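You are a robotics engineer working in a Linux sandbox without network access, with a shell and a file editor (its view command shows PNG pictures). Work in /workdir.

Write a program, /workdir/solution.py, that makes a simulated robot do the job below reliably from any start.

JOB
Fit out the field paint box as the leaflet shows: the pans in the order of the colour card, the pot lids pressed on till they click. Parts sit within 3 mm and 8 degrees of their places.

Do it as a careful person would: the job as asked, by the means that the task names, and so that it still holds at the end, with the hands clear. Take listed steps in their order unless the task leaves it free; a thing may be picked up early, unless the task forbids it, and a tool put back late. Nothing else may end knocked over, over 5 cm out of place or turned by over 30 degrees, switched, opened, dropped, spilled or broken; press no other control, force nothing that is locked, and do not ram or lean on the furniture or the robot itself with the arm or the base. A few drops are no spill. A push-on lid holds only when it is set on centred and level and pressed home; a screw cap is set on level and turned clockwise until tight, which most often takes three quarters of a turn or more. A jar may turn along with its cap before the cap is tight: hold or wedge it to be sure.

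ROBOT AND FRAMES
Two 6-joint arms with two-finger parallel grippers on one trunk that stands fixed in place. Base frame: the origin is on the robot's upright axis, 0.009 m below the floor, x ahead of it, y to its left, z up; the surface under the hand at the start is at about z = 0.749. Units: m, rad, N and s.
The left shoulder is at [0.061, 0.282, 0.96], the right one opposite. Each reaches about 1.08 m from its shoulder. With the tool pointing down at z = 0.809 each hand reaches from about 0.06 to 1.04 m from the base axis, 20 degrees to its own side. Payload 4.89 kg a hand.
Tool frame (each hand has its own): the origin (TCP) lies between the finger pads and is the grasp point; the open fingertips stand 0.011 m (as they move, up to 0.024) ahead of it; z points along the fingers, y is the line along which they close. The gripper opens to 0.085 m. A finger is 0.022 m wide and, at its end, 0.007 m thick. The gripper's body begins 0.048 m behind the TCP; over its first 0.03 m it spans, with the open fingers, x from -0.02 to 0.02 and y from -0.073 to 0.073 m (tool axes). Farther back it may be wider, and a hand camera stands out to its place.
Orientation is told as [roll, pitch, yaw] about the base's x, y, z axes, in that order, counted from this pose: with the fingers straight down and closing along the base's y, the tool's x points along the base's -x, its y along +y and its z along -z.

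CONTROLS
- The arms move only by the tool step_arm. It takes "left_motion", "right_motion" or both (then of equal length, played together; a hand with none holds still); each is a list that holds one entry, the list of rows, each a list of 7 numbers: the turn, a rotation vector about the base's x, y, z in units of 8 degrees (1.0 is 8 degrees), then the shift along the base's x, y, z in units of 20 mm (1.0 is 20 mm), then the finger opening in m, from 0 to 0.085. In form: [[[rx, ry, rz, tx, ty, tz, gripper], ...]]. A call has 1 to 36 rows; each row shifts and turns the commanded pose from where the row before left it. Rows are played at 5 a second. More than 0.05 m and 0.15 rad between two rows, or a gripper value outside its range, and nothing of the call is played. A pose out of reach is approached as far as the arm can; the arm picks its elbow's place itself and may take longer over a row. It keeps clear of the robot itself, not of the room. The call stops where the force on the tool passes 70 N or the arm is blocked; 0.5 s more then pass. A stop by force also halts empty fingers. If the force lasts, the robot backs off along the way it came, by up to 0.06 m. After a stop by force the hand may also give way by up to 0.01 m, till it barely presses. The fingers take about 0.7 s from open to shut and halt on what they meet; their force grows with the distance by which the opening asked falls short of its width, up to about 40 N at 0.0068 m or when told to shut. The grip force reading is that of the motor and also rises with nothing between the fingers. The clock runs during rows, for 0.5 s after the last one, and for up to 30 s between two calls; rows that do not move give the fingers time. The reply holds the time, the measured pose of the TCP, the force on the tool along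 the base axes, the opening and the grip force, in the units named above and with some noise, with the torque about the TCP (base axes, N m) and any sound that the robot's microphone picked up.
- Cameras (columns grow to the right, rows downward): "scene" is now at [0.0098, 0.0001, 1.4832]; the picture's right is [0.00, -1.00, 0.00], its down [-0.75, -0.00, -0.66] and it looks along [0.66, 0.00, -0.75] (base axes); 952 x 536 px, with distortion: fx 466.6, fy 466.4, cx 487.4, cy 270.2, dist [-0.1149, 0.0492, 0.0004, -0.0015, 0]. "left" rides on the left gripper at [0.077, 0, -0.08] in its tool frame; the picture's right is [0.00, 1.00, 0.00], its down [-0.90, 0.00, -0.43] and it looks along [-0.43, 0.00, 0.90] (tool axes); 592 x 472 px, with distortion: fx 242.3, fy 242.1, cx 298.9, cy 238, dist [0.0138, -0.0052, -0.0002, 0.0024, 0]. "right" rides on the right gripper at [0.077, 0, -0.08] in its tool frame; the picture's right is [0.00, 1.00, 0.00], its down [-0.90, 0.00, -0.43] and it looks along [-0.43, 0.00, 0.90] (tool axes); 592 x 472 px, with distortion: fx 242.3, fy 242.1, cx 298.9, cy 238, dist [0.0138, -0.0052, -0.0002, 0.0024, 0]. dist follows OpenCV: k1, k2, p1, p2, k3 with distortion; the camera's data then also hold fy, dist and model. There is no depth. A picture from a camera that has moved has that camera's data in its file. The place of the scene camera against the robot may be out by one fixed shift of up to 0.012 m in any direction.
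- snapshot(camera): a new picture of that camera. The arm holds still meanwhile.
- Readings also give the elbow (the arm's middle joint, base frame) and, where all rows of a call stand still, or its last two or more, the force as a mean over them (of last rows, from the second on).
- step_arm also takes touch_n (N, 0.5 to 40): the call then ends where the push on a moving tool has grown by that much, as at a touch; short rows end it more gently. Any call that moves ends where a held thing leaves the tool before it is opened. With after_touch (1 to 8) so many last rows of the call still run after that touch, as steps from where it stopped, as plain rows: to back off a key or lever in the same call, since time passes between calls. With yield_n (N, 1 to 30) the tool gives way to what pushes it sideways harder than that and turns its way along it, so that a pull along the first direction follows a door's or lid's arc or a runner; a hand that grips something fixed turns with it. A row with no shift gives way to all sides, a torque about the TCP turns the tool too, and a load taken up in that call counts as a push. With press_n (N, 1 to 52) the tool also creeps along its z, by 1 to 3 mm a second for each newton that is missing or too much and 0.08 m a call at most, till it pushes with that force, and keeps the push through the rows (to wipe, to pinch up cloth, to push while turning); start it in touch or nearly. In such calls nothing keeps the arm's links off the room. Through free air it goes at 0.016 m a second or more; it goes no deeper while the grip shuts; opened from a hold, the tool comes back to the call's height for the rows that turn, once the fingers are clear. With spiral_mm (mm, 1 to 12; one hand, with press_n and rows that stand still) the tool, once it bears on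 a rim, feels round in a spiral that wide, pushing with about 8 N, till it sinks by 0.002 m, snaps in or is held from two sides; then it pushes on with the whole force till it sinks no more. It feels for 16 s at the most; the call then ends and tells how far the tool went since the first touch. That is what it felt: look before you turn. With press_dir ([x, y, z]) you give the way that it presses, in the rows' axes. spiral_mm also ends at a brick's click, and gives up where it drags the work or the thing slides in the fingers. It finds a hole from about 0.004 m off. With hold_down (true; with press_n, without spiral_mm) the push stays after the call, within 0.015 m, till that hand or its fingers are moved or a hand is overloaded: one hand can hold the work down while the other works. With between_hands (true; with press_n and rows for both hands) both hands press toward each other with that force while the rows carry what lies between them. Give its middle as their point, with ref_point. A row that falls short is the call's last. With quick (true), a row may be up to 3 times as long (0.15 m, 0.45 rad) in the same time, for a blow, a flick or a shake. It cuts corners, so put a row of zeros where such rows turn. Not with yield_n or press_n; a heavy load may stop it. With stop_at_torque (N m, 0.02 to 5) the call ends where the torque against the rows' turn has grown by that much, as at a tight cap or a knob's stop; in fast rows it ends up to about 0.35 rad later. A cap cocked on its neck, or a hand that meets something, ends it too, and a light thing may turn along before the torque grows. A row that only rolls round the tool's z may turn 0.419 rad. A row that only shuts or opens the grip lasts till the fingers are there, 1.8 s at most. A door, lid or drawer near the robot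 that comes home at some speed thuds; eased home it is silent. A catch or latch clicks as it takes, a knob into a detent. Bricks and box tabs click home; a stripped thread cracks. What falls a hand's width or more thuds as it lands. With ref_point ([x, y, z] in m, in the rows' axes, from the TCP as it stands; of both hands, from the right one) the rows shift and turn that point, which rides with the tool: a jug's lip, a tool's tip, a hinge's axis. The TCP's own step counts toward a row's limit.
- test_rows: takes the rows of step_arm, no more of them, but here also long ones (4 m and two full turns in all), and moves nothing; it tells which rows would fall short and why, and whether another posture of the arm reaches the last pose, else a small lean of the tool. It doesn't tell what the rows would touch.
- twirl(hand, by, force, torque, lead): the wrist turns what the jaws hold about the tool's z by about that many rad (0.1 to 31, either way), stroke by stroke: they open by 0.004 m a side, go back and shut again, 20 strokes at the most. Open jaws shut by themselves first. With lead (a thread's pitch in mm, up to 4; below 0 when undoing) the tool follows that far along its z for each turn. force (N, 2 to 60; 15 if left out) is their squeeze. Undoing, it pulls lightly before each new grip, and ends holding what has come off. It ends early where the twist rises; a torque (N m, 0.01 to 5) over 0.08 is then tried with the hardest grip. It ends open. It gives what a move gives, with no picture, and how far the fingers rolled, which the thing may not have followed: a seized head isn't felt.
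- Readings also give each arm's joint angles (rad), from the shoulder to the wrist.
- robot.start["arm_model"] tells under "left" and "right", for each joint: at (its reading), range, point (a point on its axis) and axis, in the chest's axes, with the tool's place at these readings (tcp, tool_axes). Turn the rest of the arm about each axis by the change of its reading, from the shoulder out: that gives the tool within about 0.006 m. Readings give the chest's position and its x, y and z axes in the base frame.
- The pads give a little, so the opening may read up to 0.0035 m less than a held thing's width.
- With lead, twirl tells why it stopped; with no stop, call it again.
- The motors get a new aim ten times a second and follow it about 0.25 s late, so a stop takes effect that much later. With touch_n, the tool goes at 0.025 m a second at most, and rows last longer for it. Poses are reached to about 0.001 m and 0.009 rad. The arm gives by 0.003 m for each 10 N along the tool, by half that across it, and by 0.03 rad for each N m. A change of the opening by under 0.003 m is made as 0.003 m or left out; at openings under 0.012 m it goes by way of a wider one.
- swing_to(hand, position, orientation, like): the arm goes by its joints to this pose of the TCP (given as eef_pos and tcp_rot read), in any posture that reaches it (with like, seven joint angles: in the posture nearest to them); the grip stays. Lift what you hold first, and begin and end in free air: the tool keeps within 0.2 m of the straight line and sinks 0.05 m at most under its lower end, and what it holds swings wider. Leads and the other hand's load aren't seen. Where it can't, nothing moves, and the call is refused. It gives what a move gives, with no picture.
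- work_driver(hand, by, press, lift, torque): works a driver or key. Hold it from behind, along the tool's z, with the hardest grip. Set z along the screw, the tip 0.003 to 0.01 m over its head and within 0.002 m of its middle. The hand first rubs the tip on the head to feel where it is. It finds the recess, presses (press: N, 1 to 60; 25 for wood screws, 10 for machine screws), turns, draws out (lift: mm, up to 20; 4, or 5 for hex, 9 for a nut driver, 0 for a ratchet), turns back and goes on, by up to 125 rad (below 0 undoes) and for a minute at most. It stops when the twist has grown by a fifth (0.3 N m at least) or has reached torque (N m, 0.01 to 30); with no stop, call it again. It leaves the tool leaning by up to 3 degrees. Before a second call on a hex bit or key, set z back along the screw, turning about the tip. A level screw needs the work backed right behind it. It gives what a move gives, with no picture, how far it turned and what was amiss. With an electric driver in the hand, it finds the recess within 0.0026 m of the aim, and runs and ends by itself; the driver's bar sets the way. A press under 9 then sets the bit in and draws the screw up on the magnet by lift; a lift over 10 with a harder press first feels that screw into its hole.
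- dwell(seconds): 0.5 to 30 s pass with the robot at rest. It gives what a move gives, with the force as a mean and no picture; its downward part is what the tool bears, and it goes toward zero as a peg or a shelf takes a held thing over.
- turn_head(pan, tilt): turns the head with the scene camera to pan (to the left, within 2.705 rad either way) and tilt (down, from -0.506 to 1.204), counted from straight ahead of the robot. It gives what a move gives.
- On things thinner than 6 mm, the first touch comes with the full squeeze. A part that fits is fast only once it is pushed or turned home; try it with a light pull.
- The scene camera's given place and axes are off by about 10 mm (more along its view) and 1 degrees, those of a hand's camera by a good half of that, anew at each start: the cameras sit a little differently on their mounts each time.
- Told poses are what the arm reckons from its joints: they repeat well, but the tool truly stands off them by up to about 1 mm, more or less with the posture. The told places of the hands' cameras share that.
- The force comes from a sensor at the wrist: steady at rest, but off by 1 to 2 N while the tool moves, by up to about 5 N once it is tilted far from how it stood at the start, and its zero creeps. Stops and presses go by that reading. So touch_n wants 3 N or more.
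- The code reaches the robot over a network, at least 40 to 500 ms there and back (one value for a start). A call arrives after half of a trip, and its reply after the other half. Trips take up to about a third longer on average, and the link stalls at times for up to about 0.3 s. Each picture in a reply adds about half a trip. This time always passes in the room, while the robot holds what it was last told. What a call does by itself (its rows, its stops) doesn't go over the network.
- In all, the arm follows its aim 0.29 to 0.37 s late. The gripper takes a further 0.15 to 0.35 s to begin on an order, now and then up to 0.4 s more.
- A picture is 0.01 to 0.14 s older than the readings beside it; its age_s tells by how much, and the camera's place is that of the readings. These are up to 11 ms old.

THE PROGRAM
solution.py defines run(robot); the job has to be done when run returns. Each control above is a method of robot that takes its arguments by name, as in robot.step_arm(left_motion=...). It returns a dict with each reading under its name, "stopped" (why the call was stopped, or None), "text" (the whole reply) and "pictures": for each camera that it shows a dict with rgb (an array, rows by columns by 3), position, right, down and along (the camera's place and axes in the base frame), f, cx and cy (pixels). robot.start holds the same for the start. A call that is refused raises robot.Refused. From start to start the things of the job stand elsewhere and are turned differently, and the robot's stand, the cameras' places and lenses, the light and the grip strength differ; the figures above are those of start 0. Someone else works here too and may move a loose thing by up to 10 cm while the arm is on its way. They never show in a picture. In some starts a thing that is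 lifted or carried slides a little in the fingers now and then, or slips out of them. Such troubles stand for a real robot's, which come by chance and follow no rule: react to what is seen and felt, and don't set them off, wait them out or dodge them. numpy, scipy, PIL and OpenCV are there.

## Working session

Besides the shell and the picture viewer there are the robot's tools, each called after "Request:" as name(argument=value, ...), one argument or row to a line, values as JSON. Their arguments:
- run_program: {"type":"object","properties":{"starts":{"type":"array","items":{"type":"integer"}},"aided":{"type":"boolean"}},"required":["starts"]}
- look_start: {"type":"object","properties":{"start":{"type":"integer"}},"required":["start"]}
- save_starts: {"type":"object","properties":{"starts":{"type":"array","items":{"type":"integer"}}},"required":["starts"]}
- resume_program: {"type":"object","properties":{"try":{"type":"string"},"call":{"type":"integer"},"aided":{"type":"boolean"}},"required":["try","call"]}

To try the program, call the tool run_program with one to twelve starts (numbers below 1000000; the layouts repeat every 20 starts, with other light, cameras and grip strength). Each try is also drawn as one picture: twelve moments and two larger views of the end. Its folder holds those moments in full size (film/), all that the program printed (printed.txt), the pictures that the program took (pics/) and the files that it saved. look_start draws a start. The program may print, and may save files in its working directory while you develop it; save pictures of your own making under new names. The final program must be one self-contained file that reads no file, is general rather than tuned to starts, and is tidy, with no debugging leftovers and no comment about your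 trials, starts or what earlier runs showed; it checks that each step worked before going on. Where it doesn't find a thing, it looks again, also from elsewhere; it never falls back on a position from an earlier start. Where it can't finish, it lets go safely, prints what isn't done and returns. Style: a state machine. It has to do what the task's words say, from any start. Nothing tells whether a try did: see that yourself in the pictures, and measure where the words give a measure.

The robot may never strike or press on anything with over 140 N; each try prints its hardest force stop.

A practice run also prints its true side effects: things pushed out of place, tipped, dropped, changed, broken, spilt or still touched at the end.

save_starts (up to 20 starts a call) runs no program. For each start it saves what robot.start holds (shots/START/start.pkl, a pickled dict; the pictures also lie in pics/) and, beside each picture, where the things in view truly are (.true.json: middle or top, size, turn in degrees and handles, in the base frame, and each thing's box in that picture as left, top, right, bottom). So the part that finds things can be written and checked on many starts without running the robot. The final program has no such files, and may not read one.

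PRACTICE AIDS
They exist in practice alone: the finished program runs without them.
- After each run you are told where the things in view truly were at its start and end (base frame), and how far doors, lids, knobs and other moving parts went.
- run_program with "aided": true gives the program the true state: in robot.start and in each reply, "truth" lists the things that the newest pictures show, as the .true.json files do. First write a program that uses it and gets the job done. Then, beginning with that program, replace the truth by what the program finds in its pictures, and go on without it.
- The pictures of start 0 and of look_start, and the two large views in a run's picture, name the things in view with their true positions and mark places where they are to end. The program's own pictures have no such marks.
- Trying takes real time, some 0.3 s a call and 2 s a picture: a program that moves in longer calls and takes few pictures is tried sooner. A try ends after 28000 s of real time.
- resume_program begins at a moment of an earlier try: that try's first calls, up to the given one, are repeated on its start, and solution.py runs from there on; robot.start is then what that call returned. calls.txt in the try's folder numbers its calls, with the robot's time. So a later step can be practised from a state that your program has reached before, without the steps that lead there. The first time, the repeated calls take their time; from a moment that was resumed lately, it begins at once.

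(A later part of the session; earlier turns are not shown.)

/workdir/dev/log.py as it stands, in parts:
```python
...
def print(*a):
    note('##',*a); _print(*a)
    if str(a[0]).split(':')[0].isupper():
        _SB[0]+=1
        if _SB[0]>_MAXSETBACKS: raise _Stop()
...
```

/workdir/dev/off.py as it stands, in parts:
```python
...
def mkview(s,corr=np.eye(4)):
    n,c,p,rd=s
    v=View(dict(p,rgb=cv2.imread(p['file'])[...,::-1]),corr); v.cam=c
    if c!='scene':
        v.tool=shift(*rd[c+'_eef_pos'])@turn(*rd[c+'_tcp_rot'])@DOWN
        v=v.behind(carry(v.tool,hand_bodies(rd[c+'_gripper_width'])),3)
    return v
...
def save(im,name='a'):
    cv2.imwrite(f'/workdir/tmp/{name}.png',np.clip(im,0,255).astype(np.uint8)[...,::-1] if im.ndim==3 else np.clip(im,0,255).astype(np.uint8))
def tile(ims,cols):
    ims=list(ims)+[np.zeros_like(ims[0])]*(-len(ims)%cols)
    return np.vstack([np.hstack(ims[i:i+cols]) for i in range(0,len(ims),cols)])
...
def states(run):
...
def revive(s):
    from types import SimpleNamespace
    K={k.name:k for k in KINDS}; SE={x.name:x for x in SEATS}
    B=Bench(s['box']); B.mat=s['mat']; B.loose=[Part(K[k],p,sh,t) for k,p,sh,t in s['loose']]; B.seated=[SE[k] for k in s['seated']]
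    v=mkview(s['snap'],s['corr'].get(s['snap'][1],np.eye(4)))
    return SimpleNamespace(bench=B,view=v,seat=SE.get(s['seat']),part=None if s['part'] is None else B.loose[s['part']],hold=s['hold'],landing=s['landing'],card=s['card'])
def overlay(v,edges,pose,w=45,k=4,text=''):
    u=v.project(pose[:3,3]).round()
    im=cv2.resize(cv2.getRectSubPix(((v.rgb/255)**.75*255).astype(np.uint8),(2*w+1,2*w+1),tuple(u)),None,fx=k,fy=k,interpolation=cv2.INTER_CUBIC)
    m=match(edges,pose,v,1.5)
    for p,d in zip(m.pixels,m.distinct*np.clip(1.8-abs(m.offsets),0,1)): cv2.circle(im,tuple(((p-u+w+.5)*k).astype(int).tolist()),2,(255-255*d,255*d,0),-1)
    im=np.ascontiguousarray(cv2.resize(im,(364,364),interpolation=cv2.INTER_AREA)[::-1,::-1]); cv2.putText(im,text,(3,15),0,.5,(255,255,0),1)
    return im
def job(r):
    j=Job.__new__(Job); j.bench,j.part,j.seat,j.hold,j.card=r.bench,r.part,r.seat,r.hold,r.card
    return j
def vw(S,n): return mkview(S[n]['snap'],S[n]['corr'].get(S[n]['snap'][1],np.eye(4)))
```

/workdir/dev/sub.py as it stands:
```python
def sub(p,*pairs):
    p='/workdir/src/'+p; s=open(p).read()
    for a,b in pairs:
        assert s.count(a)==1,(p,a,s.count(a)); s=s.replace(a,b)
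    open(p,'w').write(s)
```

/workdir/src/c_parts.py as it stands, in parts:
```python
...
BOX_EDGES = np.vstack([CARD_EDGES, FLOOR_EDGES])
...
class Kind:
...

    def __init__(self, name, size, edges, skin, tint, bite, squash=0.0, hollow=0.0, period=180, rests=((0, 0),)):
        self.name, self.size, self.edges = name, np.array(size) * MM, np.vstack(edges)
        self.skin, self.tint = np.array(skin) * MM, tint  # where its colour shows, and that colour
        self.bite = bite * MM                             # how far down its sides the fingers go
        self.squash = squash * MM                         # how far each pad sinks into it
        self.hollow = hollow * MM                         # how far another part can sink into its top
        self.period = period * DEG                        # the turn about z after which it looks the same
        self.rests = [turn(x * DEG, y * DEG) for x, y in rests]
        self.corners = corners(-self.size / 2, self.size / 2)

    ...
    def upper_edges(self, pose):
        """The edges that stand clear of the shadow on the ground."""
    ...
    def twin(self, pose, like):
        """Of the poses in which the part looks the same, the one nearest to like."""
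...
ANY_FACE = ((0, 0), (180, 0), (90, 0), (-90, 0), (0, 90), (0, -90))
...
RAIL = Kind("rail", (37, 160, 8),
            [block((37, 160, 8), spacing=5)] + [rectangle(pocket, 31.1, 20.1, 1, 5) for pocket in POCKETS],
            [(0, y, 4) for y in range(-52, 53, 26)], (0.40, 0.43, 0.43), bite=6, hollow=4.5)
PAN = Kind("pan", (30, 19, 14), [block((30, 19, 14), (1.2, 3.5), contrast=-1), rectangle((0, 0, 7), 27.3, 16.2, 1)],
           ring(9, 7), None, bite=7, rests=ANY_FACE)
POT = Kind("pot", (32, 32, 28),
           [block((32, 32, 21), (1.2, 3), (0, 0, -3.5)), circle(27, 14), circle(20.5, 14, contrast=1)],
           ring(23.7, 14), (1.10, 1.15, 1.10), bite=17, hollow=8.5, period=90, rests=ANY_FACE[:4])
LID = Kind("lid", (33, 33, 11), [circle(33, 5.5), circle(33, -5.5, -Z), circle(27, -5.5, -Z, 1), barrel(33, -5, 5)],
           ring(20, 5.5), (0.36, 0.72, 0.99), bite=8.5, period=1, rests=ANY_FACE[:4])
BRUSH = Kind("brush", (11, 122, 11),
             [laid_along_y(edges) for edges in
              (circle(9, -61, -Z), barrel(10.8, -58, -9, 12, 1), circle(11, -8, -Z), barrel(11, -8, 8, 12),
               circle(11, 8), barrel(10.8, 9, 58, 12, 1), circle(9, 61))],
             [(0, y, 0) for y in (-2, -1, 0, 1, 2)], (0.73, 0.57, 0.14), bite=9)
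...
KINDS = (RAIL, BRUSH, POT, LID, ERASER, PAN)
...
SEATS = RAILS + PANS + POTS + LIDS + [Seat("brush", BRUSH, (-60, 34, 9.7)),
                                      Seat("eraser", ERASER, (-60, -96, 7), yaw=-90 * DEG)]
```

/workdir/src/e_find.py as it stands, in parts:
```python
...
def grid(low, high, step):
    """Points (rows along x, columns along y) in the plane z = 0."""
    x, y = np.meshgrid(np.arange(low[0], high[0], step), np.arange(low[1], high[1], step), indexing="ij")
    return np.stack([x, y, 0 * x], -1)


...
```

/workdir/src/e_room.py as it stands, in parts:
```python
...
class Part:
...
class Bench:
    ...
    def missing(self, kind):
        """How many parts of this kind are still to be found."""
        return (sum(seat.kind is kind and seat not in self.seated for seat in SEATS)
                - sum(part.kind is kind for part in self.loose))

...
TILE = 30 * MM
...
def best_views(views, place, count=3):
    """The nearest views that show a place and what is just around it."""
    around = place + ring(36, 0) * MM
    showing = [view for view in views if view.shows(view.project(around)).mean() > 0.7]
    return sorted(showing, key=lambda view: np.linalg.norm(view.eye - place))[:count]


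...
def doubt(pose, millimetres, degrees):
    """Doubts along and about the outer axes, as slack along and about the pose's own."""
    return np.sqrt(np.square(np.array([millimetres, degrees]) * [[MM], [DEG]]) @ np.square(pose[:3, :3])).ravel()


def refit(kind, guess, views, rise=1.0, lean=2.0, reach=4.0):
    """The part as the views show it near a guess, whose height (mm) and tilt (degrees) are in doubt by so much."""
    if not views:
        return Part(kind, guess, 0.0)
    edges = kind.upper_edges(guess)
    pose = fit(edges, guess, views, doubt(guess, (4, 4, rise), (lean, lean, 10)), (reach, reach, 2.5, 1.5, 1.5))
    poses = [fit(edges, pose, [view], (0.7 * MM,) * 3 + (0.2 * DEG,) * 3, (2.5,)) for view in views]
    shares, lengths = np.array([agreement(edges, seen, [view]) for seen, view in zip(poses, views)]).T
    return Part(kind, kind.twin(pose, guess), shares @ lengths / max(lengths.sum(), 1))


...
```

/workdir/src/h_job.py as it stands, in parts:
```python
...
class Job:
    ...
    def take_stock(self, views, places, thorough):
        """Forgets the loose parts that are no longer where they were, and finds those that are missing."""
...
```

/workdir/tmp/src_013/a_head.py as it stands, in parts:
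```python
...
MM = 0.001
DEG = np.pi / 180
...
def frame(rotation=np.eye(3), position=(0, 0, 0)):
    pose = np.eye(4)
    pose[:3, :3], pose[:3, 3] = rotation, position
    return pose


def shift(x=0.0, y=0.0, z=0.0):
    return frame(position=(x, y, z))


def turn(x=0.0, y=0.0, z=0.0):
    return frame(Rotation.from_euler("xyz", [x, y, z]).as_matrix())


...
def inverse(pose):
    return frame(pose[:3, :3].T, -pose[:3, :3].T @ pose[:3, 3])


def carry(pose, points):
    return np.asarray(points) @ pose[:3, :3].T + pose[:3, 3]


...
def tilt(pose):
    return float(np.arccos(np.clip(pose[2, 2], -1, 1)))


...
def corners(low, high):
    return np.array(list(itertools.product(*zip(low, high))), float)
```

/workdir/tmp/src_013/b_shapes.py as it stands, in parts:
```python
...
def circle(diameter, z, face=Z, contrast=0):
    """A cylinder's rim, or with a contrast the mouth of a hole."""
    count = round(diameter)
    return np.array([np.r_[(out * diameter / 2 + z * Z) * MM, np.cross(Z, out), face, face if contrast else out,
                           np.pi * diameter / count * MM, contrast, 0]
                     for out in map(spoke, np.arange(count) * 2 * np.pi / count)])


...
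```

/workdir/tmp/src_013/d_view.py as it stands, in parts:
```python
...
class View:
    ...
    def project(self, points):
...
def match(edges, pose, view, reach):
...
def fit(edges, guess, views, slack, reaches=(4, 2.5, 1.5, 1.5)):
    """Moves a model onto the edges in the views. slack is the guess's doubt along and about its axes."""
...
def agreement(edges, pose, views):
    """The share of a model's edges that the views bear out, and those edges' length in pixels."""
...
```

View /workdir/tmp/a.png

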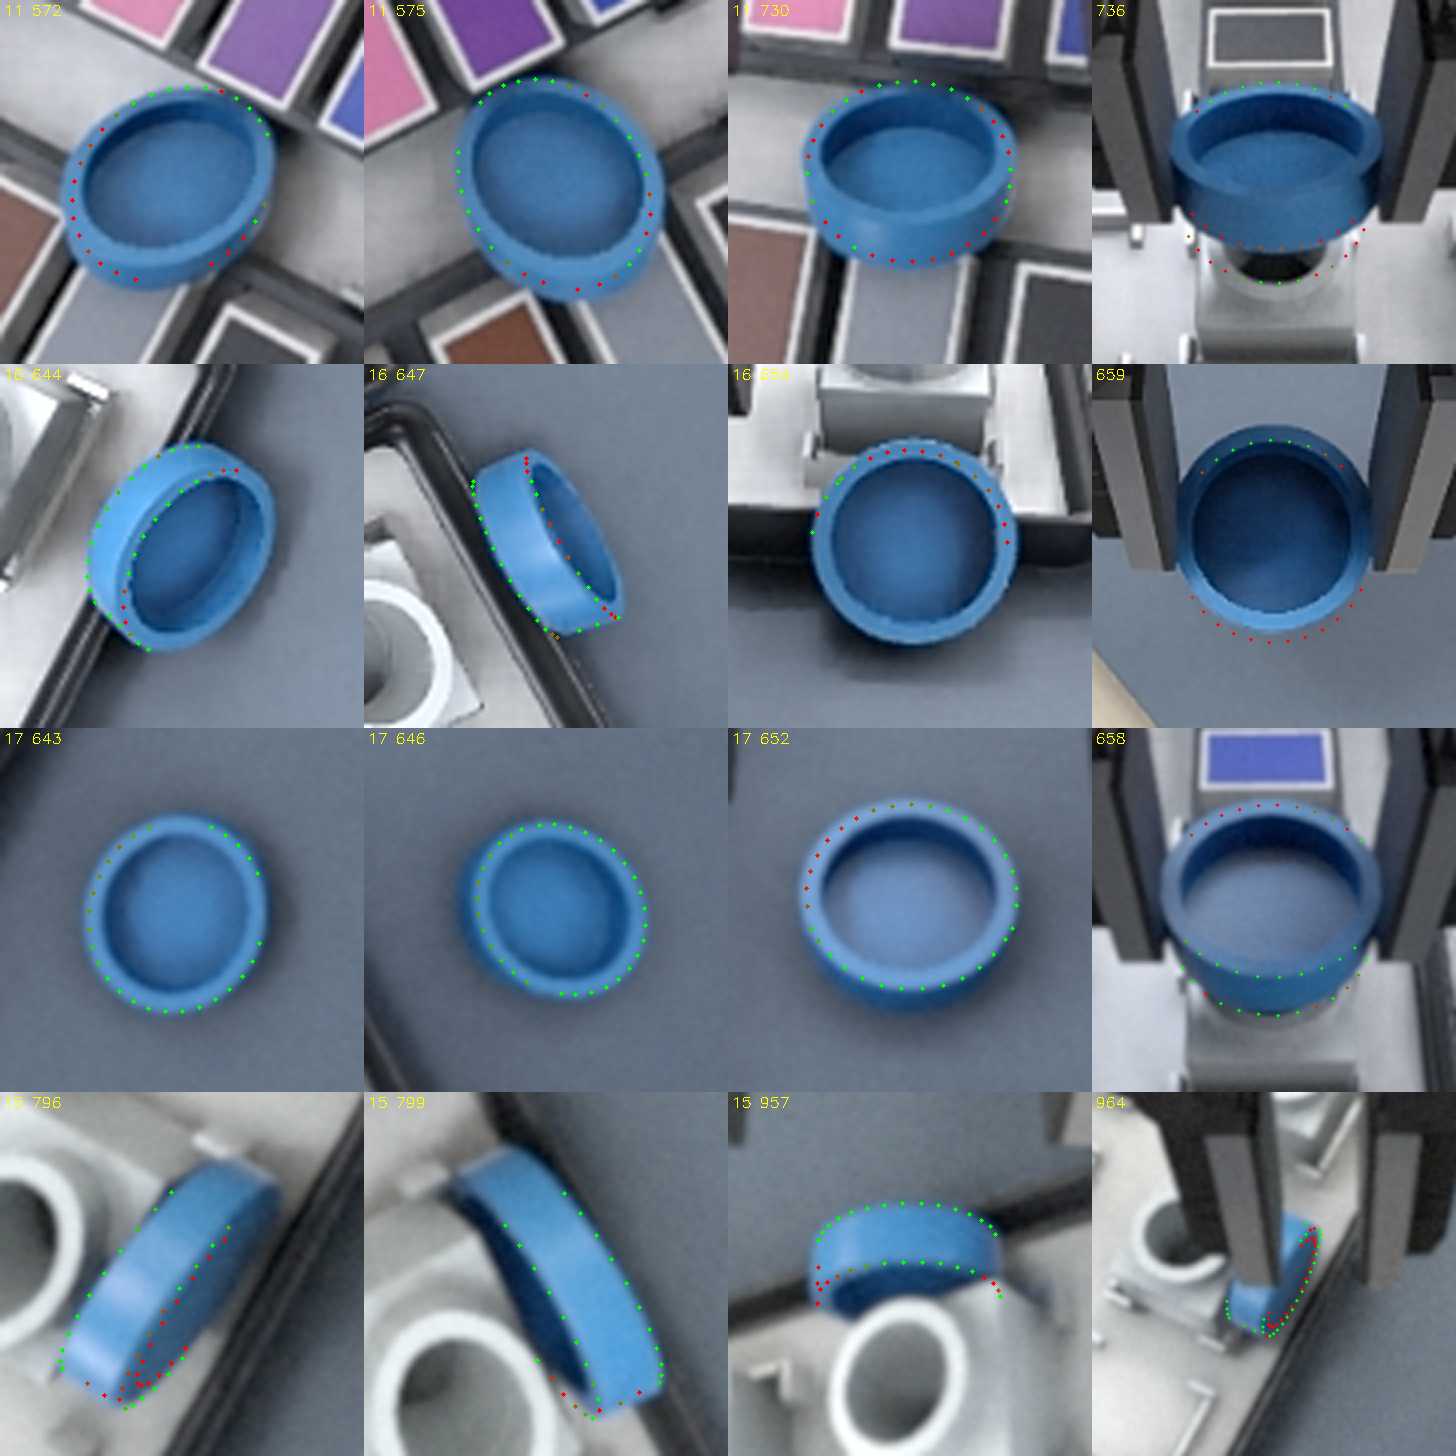

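```bash
cd /workdir/dev; f() { awk -v a=$2 -v b=$3 '$1>=a && $1<=b' ../runs/017_start$1/notes.txt | grep -v ' box [01]\| pre [01].[09]\| gripped -\?0\| in hand 0.[89]' | cut -c1-100; }; echo 12; f 12 71 330; echo 11;  f 11 75 1500 | grep -v 'lowered\|nudge\|plan\|aside\|sits pan [0-9]* of the card 1 [01].[09]\|does not go' | head -50
```

```text
12
72 plan far rail left 0.40 yaw 87.46 lean 0.00  0
74 pre 0.85 [0.03 0.40 -0.16] 0.18
77 ## PICK: the left arm stopped in row 5 (left hand): the held thing left the tool; the commanded p
91 found rail 0.89 [155.06 260.00 -2.76] 0.00
92 plan far rail left 0.50 yaw -92.28 lean 0.00  0
94 pre 0.88 [0.44 -0.30 0.04] 0.10
101 FAULT drop rail
101 ## INSERT: dropped on purpose
115 found rail 0.95 [51.03 43.84 6.07] 2.09
115 ## PLAN: no hand can take the rail
128 found rail 0.96 [51.12 43.94 6.21] 2.23
128 ## PLAN: no hand can take the rail
141 found rail 0.96 [51.21 43.90 6.38] 2.39
141 ## PLAN: no hand can take the rail
154 found rail 0.96 [51.17 43.86 6.38] 2.27
155 plan far rail left 62.40 yaw 78.00 lean 2.27  0
164 ## INSERT: the left arm stopped in row 3 (left hand): the held thing left the tool; the commande
178 found rail 0.75 [42.25 58.71 8.21] 0.00
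179 plan far rail left 1.03 yaw 88.82 lean 0.00  0
181 pre 0.74 [-0.24 -0.02 -0.07] 0.07
187 in hand 0.74 [-0.80 0.08 -0.01 -0.00 -0.01 0.13]
189 lowered [0.74 -0.57 0.81] [0.20 -1.00 0.00] True
192 sits far rail 1 0.79 [1.06 -0.86 0.77 -1.24 -0.06 0.15]
194 plan near rail right 0.32 yaw 82.59 lean 0.00  0
204 lowered [0.04 0.24 -0.64] [-0.40 -0.20 0.60] True
207 sits near rail 1 0.93 [0.10 -0.05 -0.29 -0.14 0.05 -0.02]
211 paint [[0.00 0.00] [0.49 98.38]] [90.00 90.00]
213 plan None left 12.76 yaw 60.46 lean 0.00 aside 1
220 in hand 0.63 [0.00 -0.05 0.00 0.00 0.00 0.00]
222 lowered [0.49 0.41 -0.30] [0.70 -0.20 0.80] True
236 aside 0.91 [0.45 0.06 0.16]
242 paint [[0.97 101.44] [0.08 104.74]] [90.00 90.00]
244 plan None left 13.11 yaw -89.72 lean 0.00 aside 1
253 lowered [0.29 0.28 0.22] [0.40 -0.60 0.30] True
267 aside 0.93 [0.17 0.19 0.14]
273 paint [[1.00 104.40] [0.08 102.15]] [90.00 90.00]
275 plan None left 7.26 yaw -90.29 lean 55.00 aside 0
282 in hand 0.69 [-0.19 -0.01 -0.04 0.02 -0.00 0.02]
284 lowered [-0.42 0.04 0.88] [2.80 0.00 0.10] True
298 aside 1.00 [0.76 1.02 0.25]
300 plan pan 1 of the card right 0.37 yaw -85.70 lean 0.00  0
310 lowered [0.77 0.21 -3.15] [0.10 -0.10 1.80] False
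313 sits pan 1 of the card 1 0.96 [0.81 -1.23 -0.89 -0.96 -0.10 0.04]
315 plan pan 2 of the card left 0.00 yaw 14.52 lean 0.00  0
323 in hand 0.77 [0.20 0.11 0.00 0.01 -0.00 -0.12]
325 lowered [-0.02 -0.28 0.82] [0.70 -0.80 0.50] True
328 sits pan 2 of the card 1 0.97 [0.09 0.79 0.24 0.12 0.02 -0.07]
330 plan pan 3 of the card right 0.15 yaw -68.86 lean 0.00  0
11
81 FAULT drop rail
81 ## INSERT: dropped on purpose
95 found rail 0.96 [68.46 83.01 16.25] 11.59
109 sits far rail 1 0.94 [0.11 -0.25 -0.29 -0.01 -0.03 -0.04]
124 sits near rail 1 0.96 [-0.21 -0.39 -0.44 0.01 -0.24 0.20]
131 paint [[0.07 114.97] [0.96 27.82]] [90.00 90.00]
162 paint [[0.90 102.66] [0.05 104.70]] [90.00 90.00]
193 paint [[1.00 101.16] [0.47 105.81]] [90.00 90.00]
224 paint [[1.00 102.75] [0.08 103.70]] [90.00 90.00]
310 in hand 0.75 [0.32 -0.18 0.00 -0.00 -0.01 -0.06]
413 in hand 0.77 [-0.42 -0.11 -0.00 -0.00 -0.01 -0.01]
480 pre 0.84 [0.13 0.11 -0.05] 0.07
487 FAULT drop pot
487 ## INSERT: dropped on purpose
501 found pot 0.96 [71.07 -158.95 7.98] 0.00
504 pre 0.83 [-0.44 0.19 0.02] 0.26
510 in hand 0.72 [0.36 -0.04 0.00 -0.01 -0.00 0.03]
515 sits far pot 1 0.70 [-0.22 -0.15 -0.32 -0.32 0.50 -0.19]
519 pre 0.83 [-0.11 0.11 -0.06] 0.16
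530 sits near pot 1 0.75 [0.01 0.11 -0.32 -0.32 0.14 0.58]
548 lid touch [-0.12 -0.11 1.75] [0.30 -0.70 0.70]
549 press 20 [0.18 0.49 1.25] [-4.10 -3.40 22.00] False
550 press 32 [-0.22 -0.01 0.05] [-6.90 -4.50 31.30] True
552 sits lid of the far pot 1 0.95 [0.10 0.95 0.15 -0.12 0.13 -0.44]
558 gripped 1.10 20.30 [-0.30 0.10 1.20] [0.24 -0.21 -0.17]
563 FAULT drop lid
563 ## INSERT: dropped on purpose
727 found lid 0.78 [9.95 -1.52 9.49] 20.47
730 pre 0.75 [-0.53 -1.65 0.44] 0.87
736 in hand 0.48 [0.26 0.20 0.00 -0.00 -0.00 0.00]
736 ## INSERT: the lid sits askew in the fingers
740 in hand 0.37 [0.16 -0.12 0.00 -0.00 -0.00 -0.00]
777 in hand 0.77 [-0.17 -0.07 -0.92 0.00 -0.05 -0.00]
1065 pre 0.84 [0.74 -0.14 -0.08] 0.33
1072 FAULT drop brush
1072 ## INSERT: dropped on purpose
1198 found brush 0.78 [-45.14 -36.34 13.24] 5.26
1239 pre 0.81 [-0.30 -0.41 -0.05] 0.85
1241 gripped -5.40 5.00 [0.50 -1.20 7.10] [0.25 0.28 2.72]
1242 ## PICK: the fingers did not close on the brush
1367 found brush 0.86 [-45.95 -41.24 9.66] 2.50
1408 pre 0.87 [0.57 -0.75 -0.03] 0.22
1432 pre 0.87 [-0.05 -0.05 -0.05] 0.18
1438 in hand 0.74 [-0.01 -0.27 -0.00 -0.00 0.00 -0.07]
1443 sits brush 1 0.88 [0.27 -1.16 0.84 -0.87 0.00 -0.26]
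1449 gripped -1.10 20.10 [-0.40 -0.80 0.70] [0.12 0.23 -0.29]
1454 FAULT drop eraser
1454 ## INSERT: dropped on purpose
1468 found eraser 0.95 [-7.14 41.41 23.68] 0.00
1473 gripped -1.10 19.40 [-0.10 -0.30 0.30] [0.46 -0.31 -0.32]
```

```bash
cd /workdir/dev; g() { awk -v a=$2 -v b=$3 '$1>=a && $1<=b' ../runs/017_start$1/notes.txt | grep 'FAULT\|found\|forgot\|## [PSC]\|touched\|calib\|pre 0.[0-6]\|aside 0.[0-7]\|box 0.[0-7]' | cut -c1-75; }; for s in 14 15 16 17; do echo == $s; g $s 72 900; done; echo == 12; g 12 400 700
```

```text
== 14
81 FAULT drop rail
95 found rail 0.86 [78.01 102.26 17.03] 8.94
113 pre 0.01 [-2.44 4.89 0.03] 0.70
113 ## PICK: the rail is not where it was
126 found rail 0.81 [231.11 -335.45 -2.10] 0.00
191 FAULT drop pan
205 found pan 1.00 [120.46 -53.99 15.64] 78.31
215 pre 0.09 [-0.11 -1.53 -0.32] 3.93
215 ## PICK: the pan is not where it was
228 found pan 0.94 [14.60 -57.22 9.56] 164.71
233 touched 2.76
233 ## PICK: the fingers met something on their way to the pan
246 found pan 0.90 [14.54 -56.61 10.66] 180.00
271 aside 0.43 [-0.83 -1.44 0.36]
271 ## SET_ASIDE: the pan did not stay as it was put down
284 found pan 0.94 [28.10 -236.62 9.24] 90.00
475 FAULT drop pan
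489 found pan 0.96 [-14.12 24.44 17.28] 180.00
707 FAULT drop pot
721 found pot 0.93 [81.41 -170.47 10.07] 90.00
786 FAULT drop lid
800 found lid 1.00 [46.53 -163.63 -1.44] 0.00
== 15
96 FAULT drop rail
111 found rail 0.94 [-15.01 34.04 3.71] 0.00
153 FAULT drop pan
168 found pan 0.99 [-18.86 -16.65 15.33] 180.00
309 FAULT drop pan
324 found pan 1.00 [-6.81 50.61 14.90] 0.00
371 FAULT box pushed -15.28
393 box 0.64 3391.50 [2.84 -0.35 0.67]
430 box 0.45 9973.09 [3.03 -0.82 -0.06]
430 ## SURVEY: the box is not where it was
449 calibrated [625.61 13.66 749.73] 3.90
486 calibrated [625.64 13.71 749.64] 3.87
502 calibrated [625.23 14.43 749.90] 3.73
539 calibrated [625.27 14.25 749.81] 3.86
539 found pan 0.94 [8.13 -122.70 9.38] 90.00
550 touched 5.59
550 ## PICK: the fingers met something on their way to the pan
563 found pan 0.82 [8.10 -122.90 9.18] 90.00
574 touched 3.72
574 ## PICK: the fingers met something on their way to the pan
587 found pan 0.82 [8.08 -122.44 9.08] 90.00
716 FAULT drop pot
730 found pot 0.89 [107.66 45.51 21.29] 32.69
788 FAULT drop lid
== 16
81 FAULT drop rail
95 found rail 0.94 [45.08 33.73 3.53] 0.00
151 FAULT drop pan
166 found pan 0.76 [17.80 20.97 13.57] 180.00
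174 ## SET_ASIDE: the left arm stopped in row 10 (left hand): the held thin
188 found pan 0.97 [-23.26 100.89 15.05] 180.00
314 FAULT drop pan
328 found pan 0.99 [31.19 -172.97 1.03] 0.00
547 FAULT drop pot
562 found pot 0.85 [15.74 -58.79 18.06] 116.28
566 pre 0.63 [-0.05 -0.04 0.43] 1.81
636 FAULT drop lid
650 found lid 0.87 [46.70 -141.71 9.02] 55.19
724 aside 0.76 [-3.65 -0.58 -2.45]
727 pre 0.64 [-0.70 -0.09 0.02] 0.06
== 17
96 FAULT drop rail
111 found rail 0.96 [-9.90 11.48 7.10] 1.98
169 ## PICK: the left arm stopped in row 5 (left hand): the held thing left
183 found pan 1.00 [76.84 197.18 1.03] 180.00
277 FAULT drop pan
292 found pan 0.99 [51.86 46.86 15.65] 0.00
378 FAULT drop pan
392 found pan 0.82 [11.31 26.00 14.78] 180.00
396 pre 0.53 [3.54 -0.70 0.05] 0.93
396 ## PICK: the pan is not where it was
409 found pan 0.80 [11.53 25.82 14.92] 180.00
413 pre 0.56 [2.63 -0.37 0.04] 0.22
413 ## PICK: the pan is not where it was
426 found pan 1.00 [10.32 26.89 13.06] 20.56
580 FAULT drop pot
594 found pot 0.78 [70.23 -123.60 27.63] 34.71
635 FAULT drop lid
649 found lid 0.99 [46.65 -180.06 -1.23] 0.00
== 12
478 FAULT drop pan
478 ## SET_ASIDE: dropped on purpose
492 found pan 1.00 [-7.17 185.64 1.17] 0.00
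502 FAULT drop pan
590 found pan 0.77 [46.21 -58.38 5.34] 180.00
594 pre 0.46 [-1.72 -3.01 -0.04] 2.38
594 ## PICK: the pan is not where it was
607 found pan 0.81 [45.81 -56.37 7.99] 162.42
611 pre 0.47 [-2.33 0.60 -0.01] 3.31
611 ## PICK: the pan is not where it was
624 found pan 0.81 [45.92 -56.41 7.72] 166.43
628 pre 0.66 [2.08 -0.39 0.70] 0.70
631 ## PICK: the fingers did not close on the pan
644 found pan 0.92 [23.28 56.15 15.03] 54.26
```

```bash
cd /workdir/dev && export OMP_NUM_THREADS=1 && cp -r ../src ../tmp/src_017 && cat ../runs/017_start*/notes.txt | awk '$2=="box" && $4>300 && $3<0.85 {print $1,$3,$4}' | tr '\n' ';'; echo; python3 - <<'E'
from sub import sub
sub('c_parts.py',('''    def __init__(self, name, size, edges, skin, tint, bite, squash=0.0, hollow=0.0, period=180, rests=((0, 0),)):
''','''    def __init__(self, name, size, edges, skin, tint, bite, squash=0.0, hollow=0.0, period=180, rests=((0, 0),),
                 lookalikes=()):
'''),
('''        self.corners = corners(-self.size''','''        self.lookalikes = lookalikes                      # moves after which it looks nearly the same
        self.corners = corners(-self.size'''),
('''bite=6, hollow=4.5)''','''bite=6, hollow=4.5,
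            lookalikes=[shift(y=26 * MM), shift(y=-26 * MM)])'''),
('''bite=7, rests=ANY_FACE)''','''bite=7, rests=ANY_FACE, lookalikes=[turn(x=np.pi)])'''),
('''period=1, rests=ANY_FACE[:4])''','''period=1, rests=ANY_FACE[:4], lookalikes=[turn(x=np.pi)])'''))
sub('e_room.py',('''    if not views:
        return Part(kind, guess, 0.0)
    edges = kind.upper_edges(guess)
    pose = fit(edges, guess, views, doubt(guess, (4, 4, rise), (lean, lean, 10)), (reach, reach, 2.5, 1.5, 1.5))
    poses = [fit(edges, pose, [view], (0.7 * MM,) * 3 + (0.2 * DEG,) * 3, (2.5,)) for view in views]
    shares, lengths = np.array([agreement(edges, seen, [view]) for seen, view in zip(poses, views)]).T
    return Part(kind, kind.twin(pose, guess), shares @ lengths / max(lengths.sum(), 1))
''','''
    def fitted(start):
        edges = kind.upper_edges(start)
        pose = fit(edges, start, views, doubt(start, (4, 4, rise), (lean, lean, 10)), (reach, reach, 2.5, 1.5, 1.5))
        poses = [fit(edges, pose, [view], (0.7 * MM,) * 3 + (0.2 * DEG,) * 3, (2.5,)) for view in views]
        shares, lengths = np.array([agreement(edges, seen, [view]) for seen, view in zip(poses, views)]).T
        return (shares - 0.5) @ lengths, Part(kind, kind.twin(pose, start), shares @ lengths / max(lengths.sum(), 1))

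    readings = [fitted(guess) if views else (0, Part(kind, guess, 0.0))]
    if (first := readings[0][1]).share > 0.5:
        readings += [fitted(first.pose @ move) for move in kind.lookalikes]
    return max(readings, key=lambda reading: reading[0])[1]
'''))
E
cat > bm.py <<'E'
"""bm.py run:call ... : redo the search that followed this call"""
from off import *
import off
def case(run,n0):
    S=states(run); ns=[]
    for n in S:
        if n>n0 and 'search' in S[n]['stack']: ns.append(n)
        elif ns: break
    ns=ns[:4]; r=revive(S[ns[-1]]); V=[vw(S,n) for n in ns]
    aims=[carry(v.pose@turn(x=12*DEG),0.21*Z) for v in V]; mid=np.mean(aims,0); mid[2]=r.bench.mat[2,3]
    return r,V,mid
def search(r,V,mid):
    j=job(r); tiles = grid((-0.15, -0.15), (0.151, 0.151), TILE).reshape(-1, 3); k=len(r.bench.loose)
    for thorough in (False,True): j.take_stock(V, mid + tiles[np.linalg.norm(tiles, axis=1) < 0.14], thorough)
    return r.bench.loose[k:]
if __name__=='__main__':
    ims=[]; off.note=lambda *a: None
    for a in sys.argv[2:]:
        run,n0=a.split(':'); run=run if '_' in run else '017_start'+run
        r,V,mid=case(run,int(n0)); t=time.time(); miss=[k.name for k in KINDS if r.bench.missing(k)]; P=search(r,V,mid)
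        print(a,miss,[(p.kind.name,round(float(p.share),2),(carry(inverse(r.bench.box),p.place)*1000).round().tolist(),round(tilt(p.pose)/DEG)) for p in P],round(time.time()-t),flush=True)
        for p in P: ims.append(overlay(best_views(V,p.place)[0],p.kind.upper_edges(p.pose),p.pose,w=110 if p.kind in(RAIL,BRUSH) else 45,text=a))
    if ims: save(tile(ims,min(5,len(ims))),sys.argv[1])
E
(python3 bm.py a 11:563 11:1072 11:1242 12:164 15:788 > ../tmp/o1 &  python3 bm.py b 16:151 16:547 16:636 17:378 17:580 17:635 > ../tmp/o2; wait); cat ../tmp/o1 ../tmp/o2
```

```text
393 0.64 3391.50;430 0.45 9973.09;
11:563 ['lid'] [('lid', 0.76, [11.0, -2.0, 14.0], 0)] 2
11:1072 ['brush'] [] 12
11:1242 ['brush'] [] 13
12:164 ['rail'] [] 8
15:788 ['lid'] [] 7
16:151 ['pan'] [('pan', 0.79, [46.0, 74.0, 24.0], 180)] 7
16:547 ['pot'] [('pot', 0.83, [16.0, -59.0, 18.0], 116)] 15
16:636 ['lid'] [('lid', 0.87, [47.0, -142.0, 9.0], 55)] 9
17:378 ['pan'] [('pan', 0.83, [12.0, 27.0, 13.0], 6)] 6
17:580 ['pot'] [] 5
17:635 ['lid'] [('lid', 0.97, [47.0, -179.0, -1.0], 0)] 1
```

```bash
cd /workdir/dev && export OMP_NUM_THREADS=1 && cat > bf.py <<'E'
from bm import *
import off
CASES={'11:563':(LID,(10,-2,14)),'11:1072':(BRUSH,(-45,-38,11)),'11:1242':(BRUSH,(-46,-41,10)),'12:164':(RAIL,(42,33,6)),'15:788':(LID,(-11,-121,17)),
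'16:151':(PAN,(18,21,13)),'16:547':(POT,(16,-59,18)),'16:636':(LID,(47,-142,9)),'17:378':(PAN,(11,27,13)),'17:580':(POT,(70,-124,27))}
if __name__=='__main__':
  ims=[];G={}; rng=np.random.default_rng(0)
  for a in sys.argv[2:]:
    kind,p=CASES[a]; run,n0=a.split(':'); r,V,mid=case('017_start'+run,int(n0)); B=r.bench.box; near=best_views(V,carry(B,np.array(p)*MM),4); R=[]
    la,kind.lookalikes=kind.lookalikes,()
    for i in range(700):
        rot=Rotation.random(random_state=rng).as_matrix() if kind not in(RAIL,BRUSH) else turn(*rng.normal(size=3)*[.05,.1,.15])[:3,:3]
        q=refit(kind,B@frame(rot,(p+rng.normal(size=3)*2.5)*MM),near,rise=4,lean=12,reach=5)
        if q.share>0.45: q=refit(kind,q.pose,near,rise=4,lean=12); R.append(q)
    kind.lookalikes=la
    R.sort(key=lambda q:-q.share); q=R[0]; G[a]=q.pose
    print(a,len(near),[(round(float(p.share),2),(carry(inverse(B),p.place)*1000).round().tolist(),round(tilt(p.pose)/DEG)) for p in R[:3]],flush=True)
    ims.append(np.vstack([overlay(v,kind.edges,q.pose,w=110 if kind in(RAIL,BRUSH) else 45,text=a) for v in (near[0],near[-1])]))
  save(tile(ims,5),sys.argv[1]); pickle.dump(G,open(f'../tmp/G{sys.argv[1]}.pkl','wb'))
E
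(python3 bf.py a 11:563 11:1072 11:1242 12:164 15:788 > ../tmp/o1 &  python3 bf.py b 16:151 16:547 16:636 17:378 17:580 > ../tmp/o2; wait); cat ../tmp/o1 ../tmp/o2; python3 -c "
import cv2,numpy as np
cv2.imwrite('../tmp/a.png',np.vstack([cv2.imread('../tmp/a.png'),cv2.imread('../tmp/b.png')]))"
```

```text
11:563 4 [(0.88, [11.0, -3.0, 16.0], 41), (0.88, [11.0, -2.0, 16.0], 41), (0.87, [11.0, -3.0, 15.0], 42)]
11:1072 4 [(0.91, [-46.0, -42.0, 10.0], 5), (0.91, [-46.0, -42.0, 10.0], 4), (0.91, [-46.0, -42.0, 10.0], 5)]
11:1242 2 [(0.93, [-46.0, -42.0, 8.0], 7), (0.93, [-46.0, -42.0, 8.0], 5), (0.93, [-46.0, -42.0, 8.0], 5)]
12:164 3 [(0.95, [44.0, 33.0, 8.0], 1), (0.95, [44.0, 33.0, 8.0], 0), (0.95, [44.0, 33.0, 8.0], 1)]
15:788 4 [(0.71, [-12.0, -125.0, 18.0], 75), (0.71, [-11.0, -121.0, 17.0], 89), (0.71, [-11.0, -121.0, 17.0], 89)]
16:151 2 [(0.97, [18.0, 21.0, 12.0], 169), (0.97, [18.0, 21.0, 12.0], 169), (0.97, [18.0, 21.0, 12.0], 169)]
16:547 3 [(0.86, [16.0, -59.0, 18.0], 116), (0.84, [16.0, -59.0, 18.0], 116), (0.84, [16.0, -59.0, 18.0], 116)]
16:636 3 [(0.95, [47.0, -143.0, 12.0], 46), (0.94, [47.0, -142.0, 9.0], 55), (0.93, [47.0, -142.0, 10.0], 55)]
17:378 2 [(1.0, [10.0, 27.0, 13.0], 22), (1.0, [10.0, 27.0, 13.0], 22), (1.0, [10.0, 27.0, 13.0], 22)]
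17:580 4 [(0.78, [70.0, -124.0, 28.0], 35), (0.78, [70.0, -124.0, 28.0], 35), (0.78, [70.0, -124.0, 28.0], 35)]
```

View /workdir/tmp/a.png

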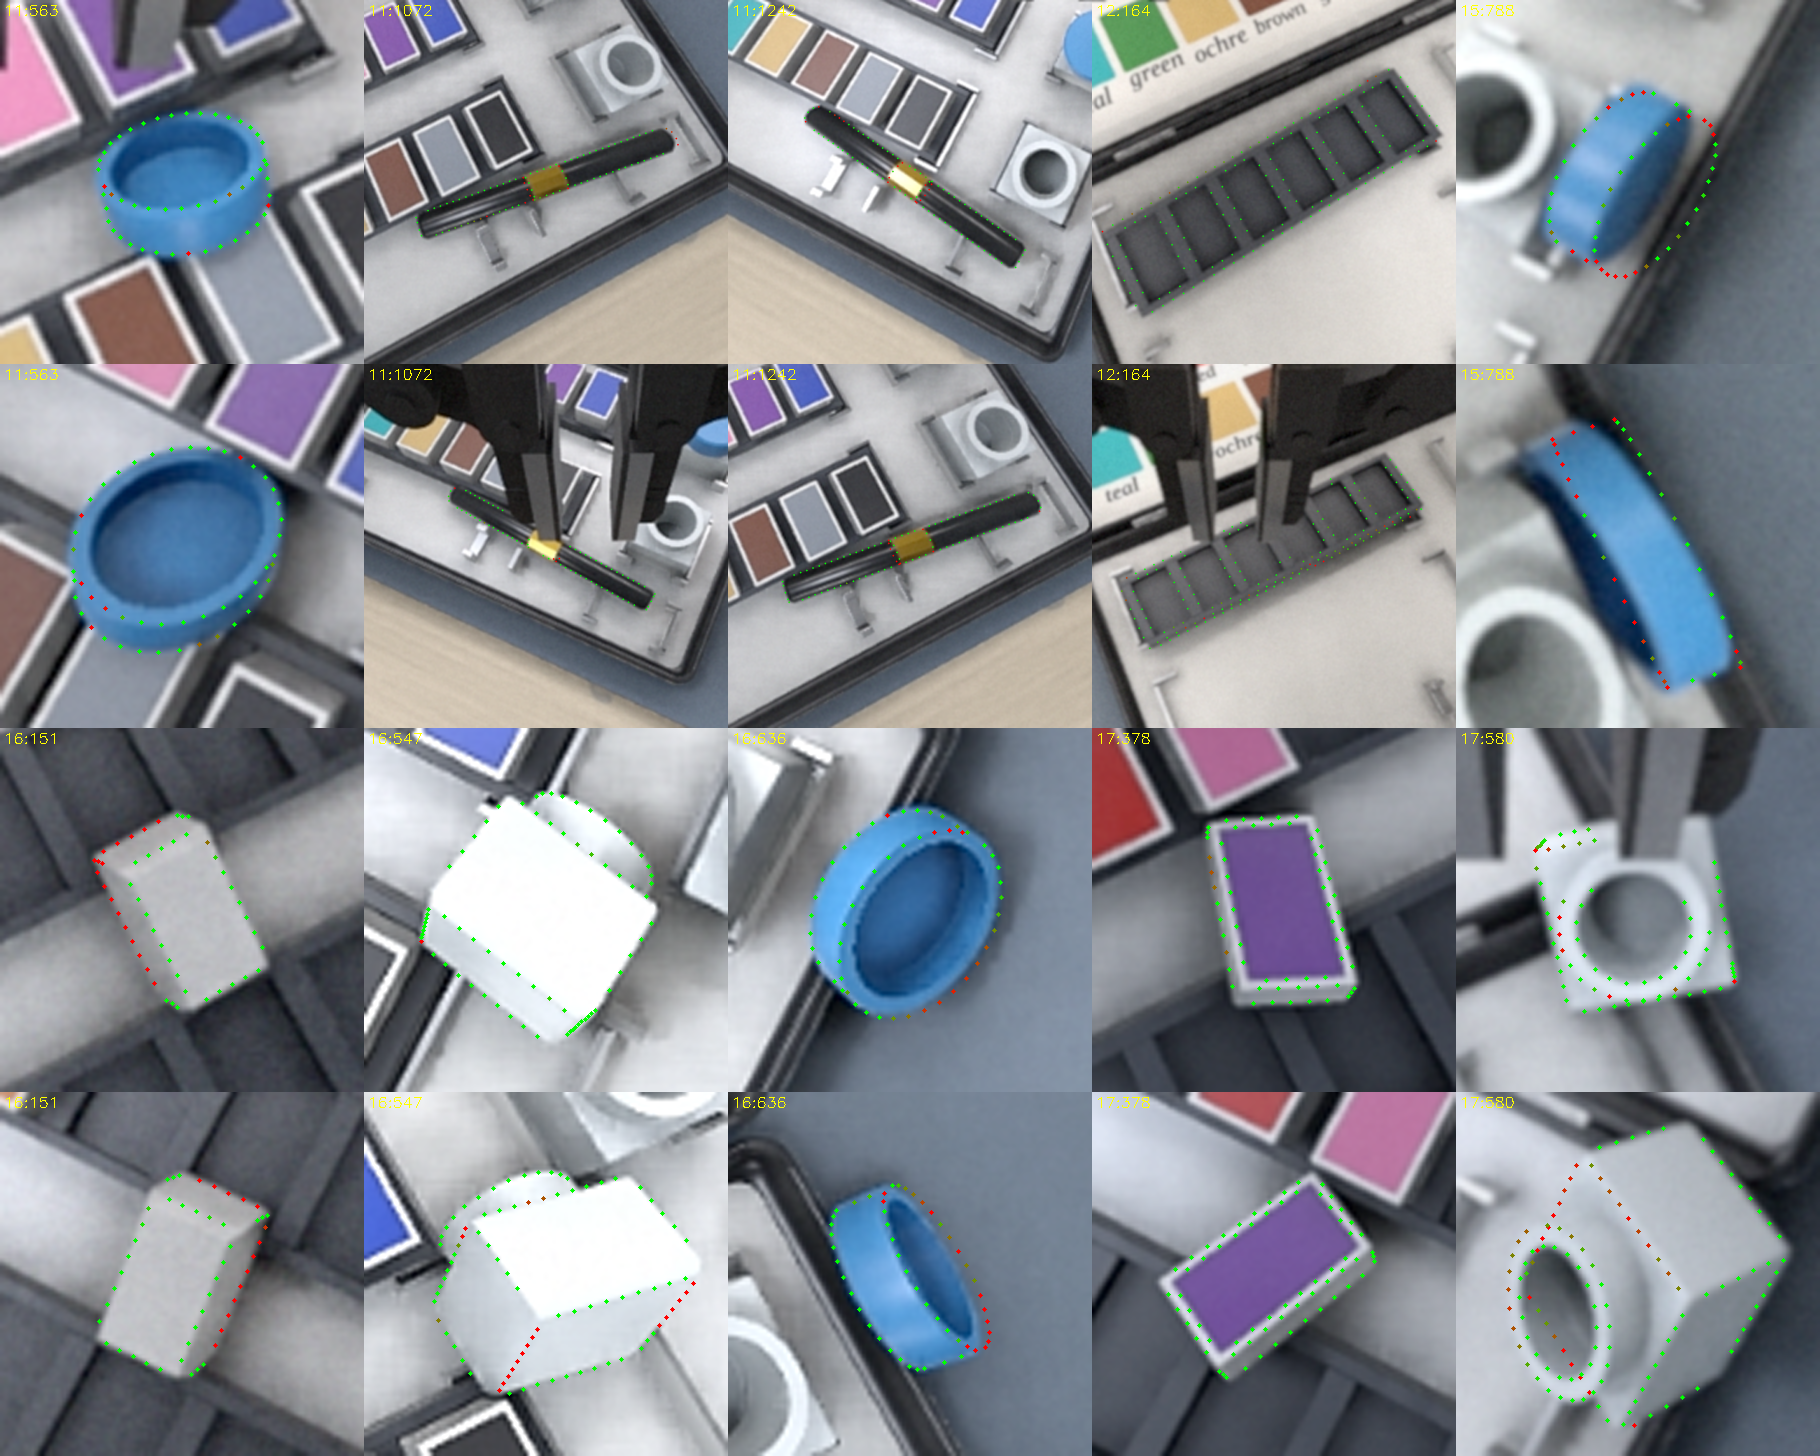

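```bash
cd /workdir/dev && export OMP_NUM_THREADS=1 && python3 - <<'E'
from sub import sub
sub('b_shapes.py',('np.cross(Z, out), face, face if contrast','np.cross(face, out), face, face if contrast'))
E
cat > t23.py <<'E'
from bm import *
r,V,mid=case('017_start17',635); q=refit(LID,r.bench.box@shift(.04665,-.180,-.001),V); print(q.share,tilt(q.pose)/DEG)
for d in (25,26,26.5,27,27.5,28,29): print(d,np.mean([match(circle(d,-5.5,-Z,1),q.pose,v,2.5).offsets.mean() for v in V]).round(2),end='; ')
print([np.mean([match(circle(d,-5.5,-Z),q.pose,v,2.5).offsets.mean() for v in V]).round(2) for d in (33,33.5,34)])
S=states('016_start8'); ims=[]
def ends(seat):
    p=seat.pose; half=abs(p[:3,:3])@seat.kind.size/2/MM; c=p[:3,3]/MM
    for s in (1,-1): yield (c[0]-half[0]-3,c[1]+s*(half[1]-8),0),(c[0]+half[0]+3,c[1]+s*(half[1]+3),6)
for n in [n for n in S if 'check' in S[n]['stack']][:1]+[12]:
    v=mkview(S[n]['snap'],S[max(S)]['corr'][S[n]['snap'][1]]); B=S[max(S)]['box']; B=fit(BOX_EDGES,B,[v],doubt(B,[2]*3,[.3]*3))
    k=4; im=cv2.resize(v.rgb.astype(np.uint8),None,fx=k,fy=k,interpolation=cv2.INTER_CUBIC)
    for seat in SEATS:
        if seat.carrier is None:
            for lo,hi in ends(seat):
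                for p in v.project(carry(B,corners(lo,hi)[1::2]*MM)): cv2.circle(im,tuple(((p+.5)*k).astype(int).tolist()),3,(255,0,0),-1)
    c=(v.project(carry(B,np.array([0,-60,0])*MM))*k).astype(int); ims.append(cv2.getRectSubPix(im,(900,800),(float(c[0]),float(max(400,c[1]))))[::-1,::-1])
save(tile(ims,2))
E
python3 t23.py
```

```text
0.9999999999999999 177.42659941856598
25 1.49; 26 0.88; 26.5 0.57; 27 0.26; 27.5 -0.04; 28 -0.34; 29 -0.97; [np.float64(0.42), np.float64(0.12), np.float64(-0.19)]
```

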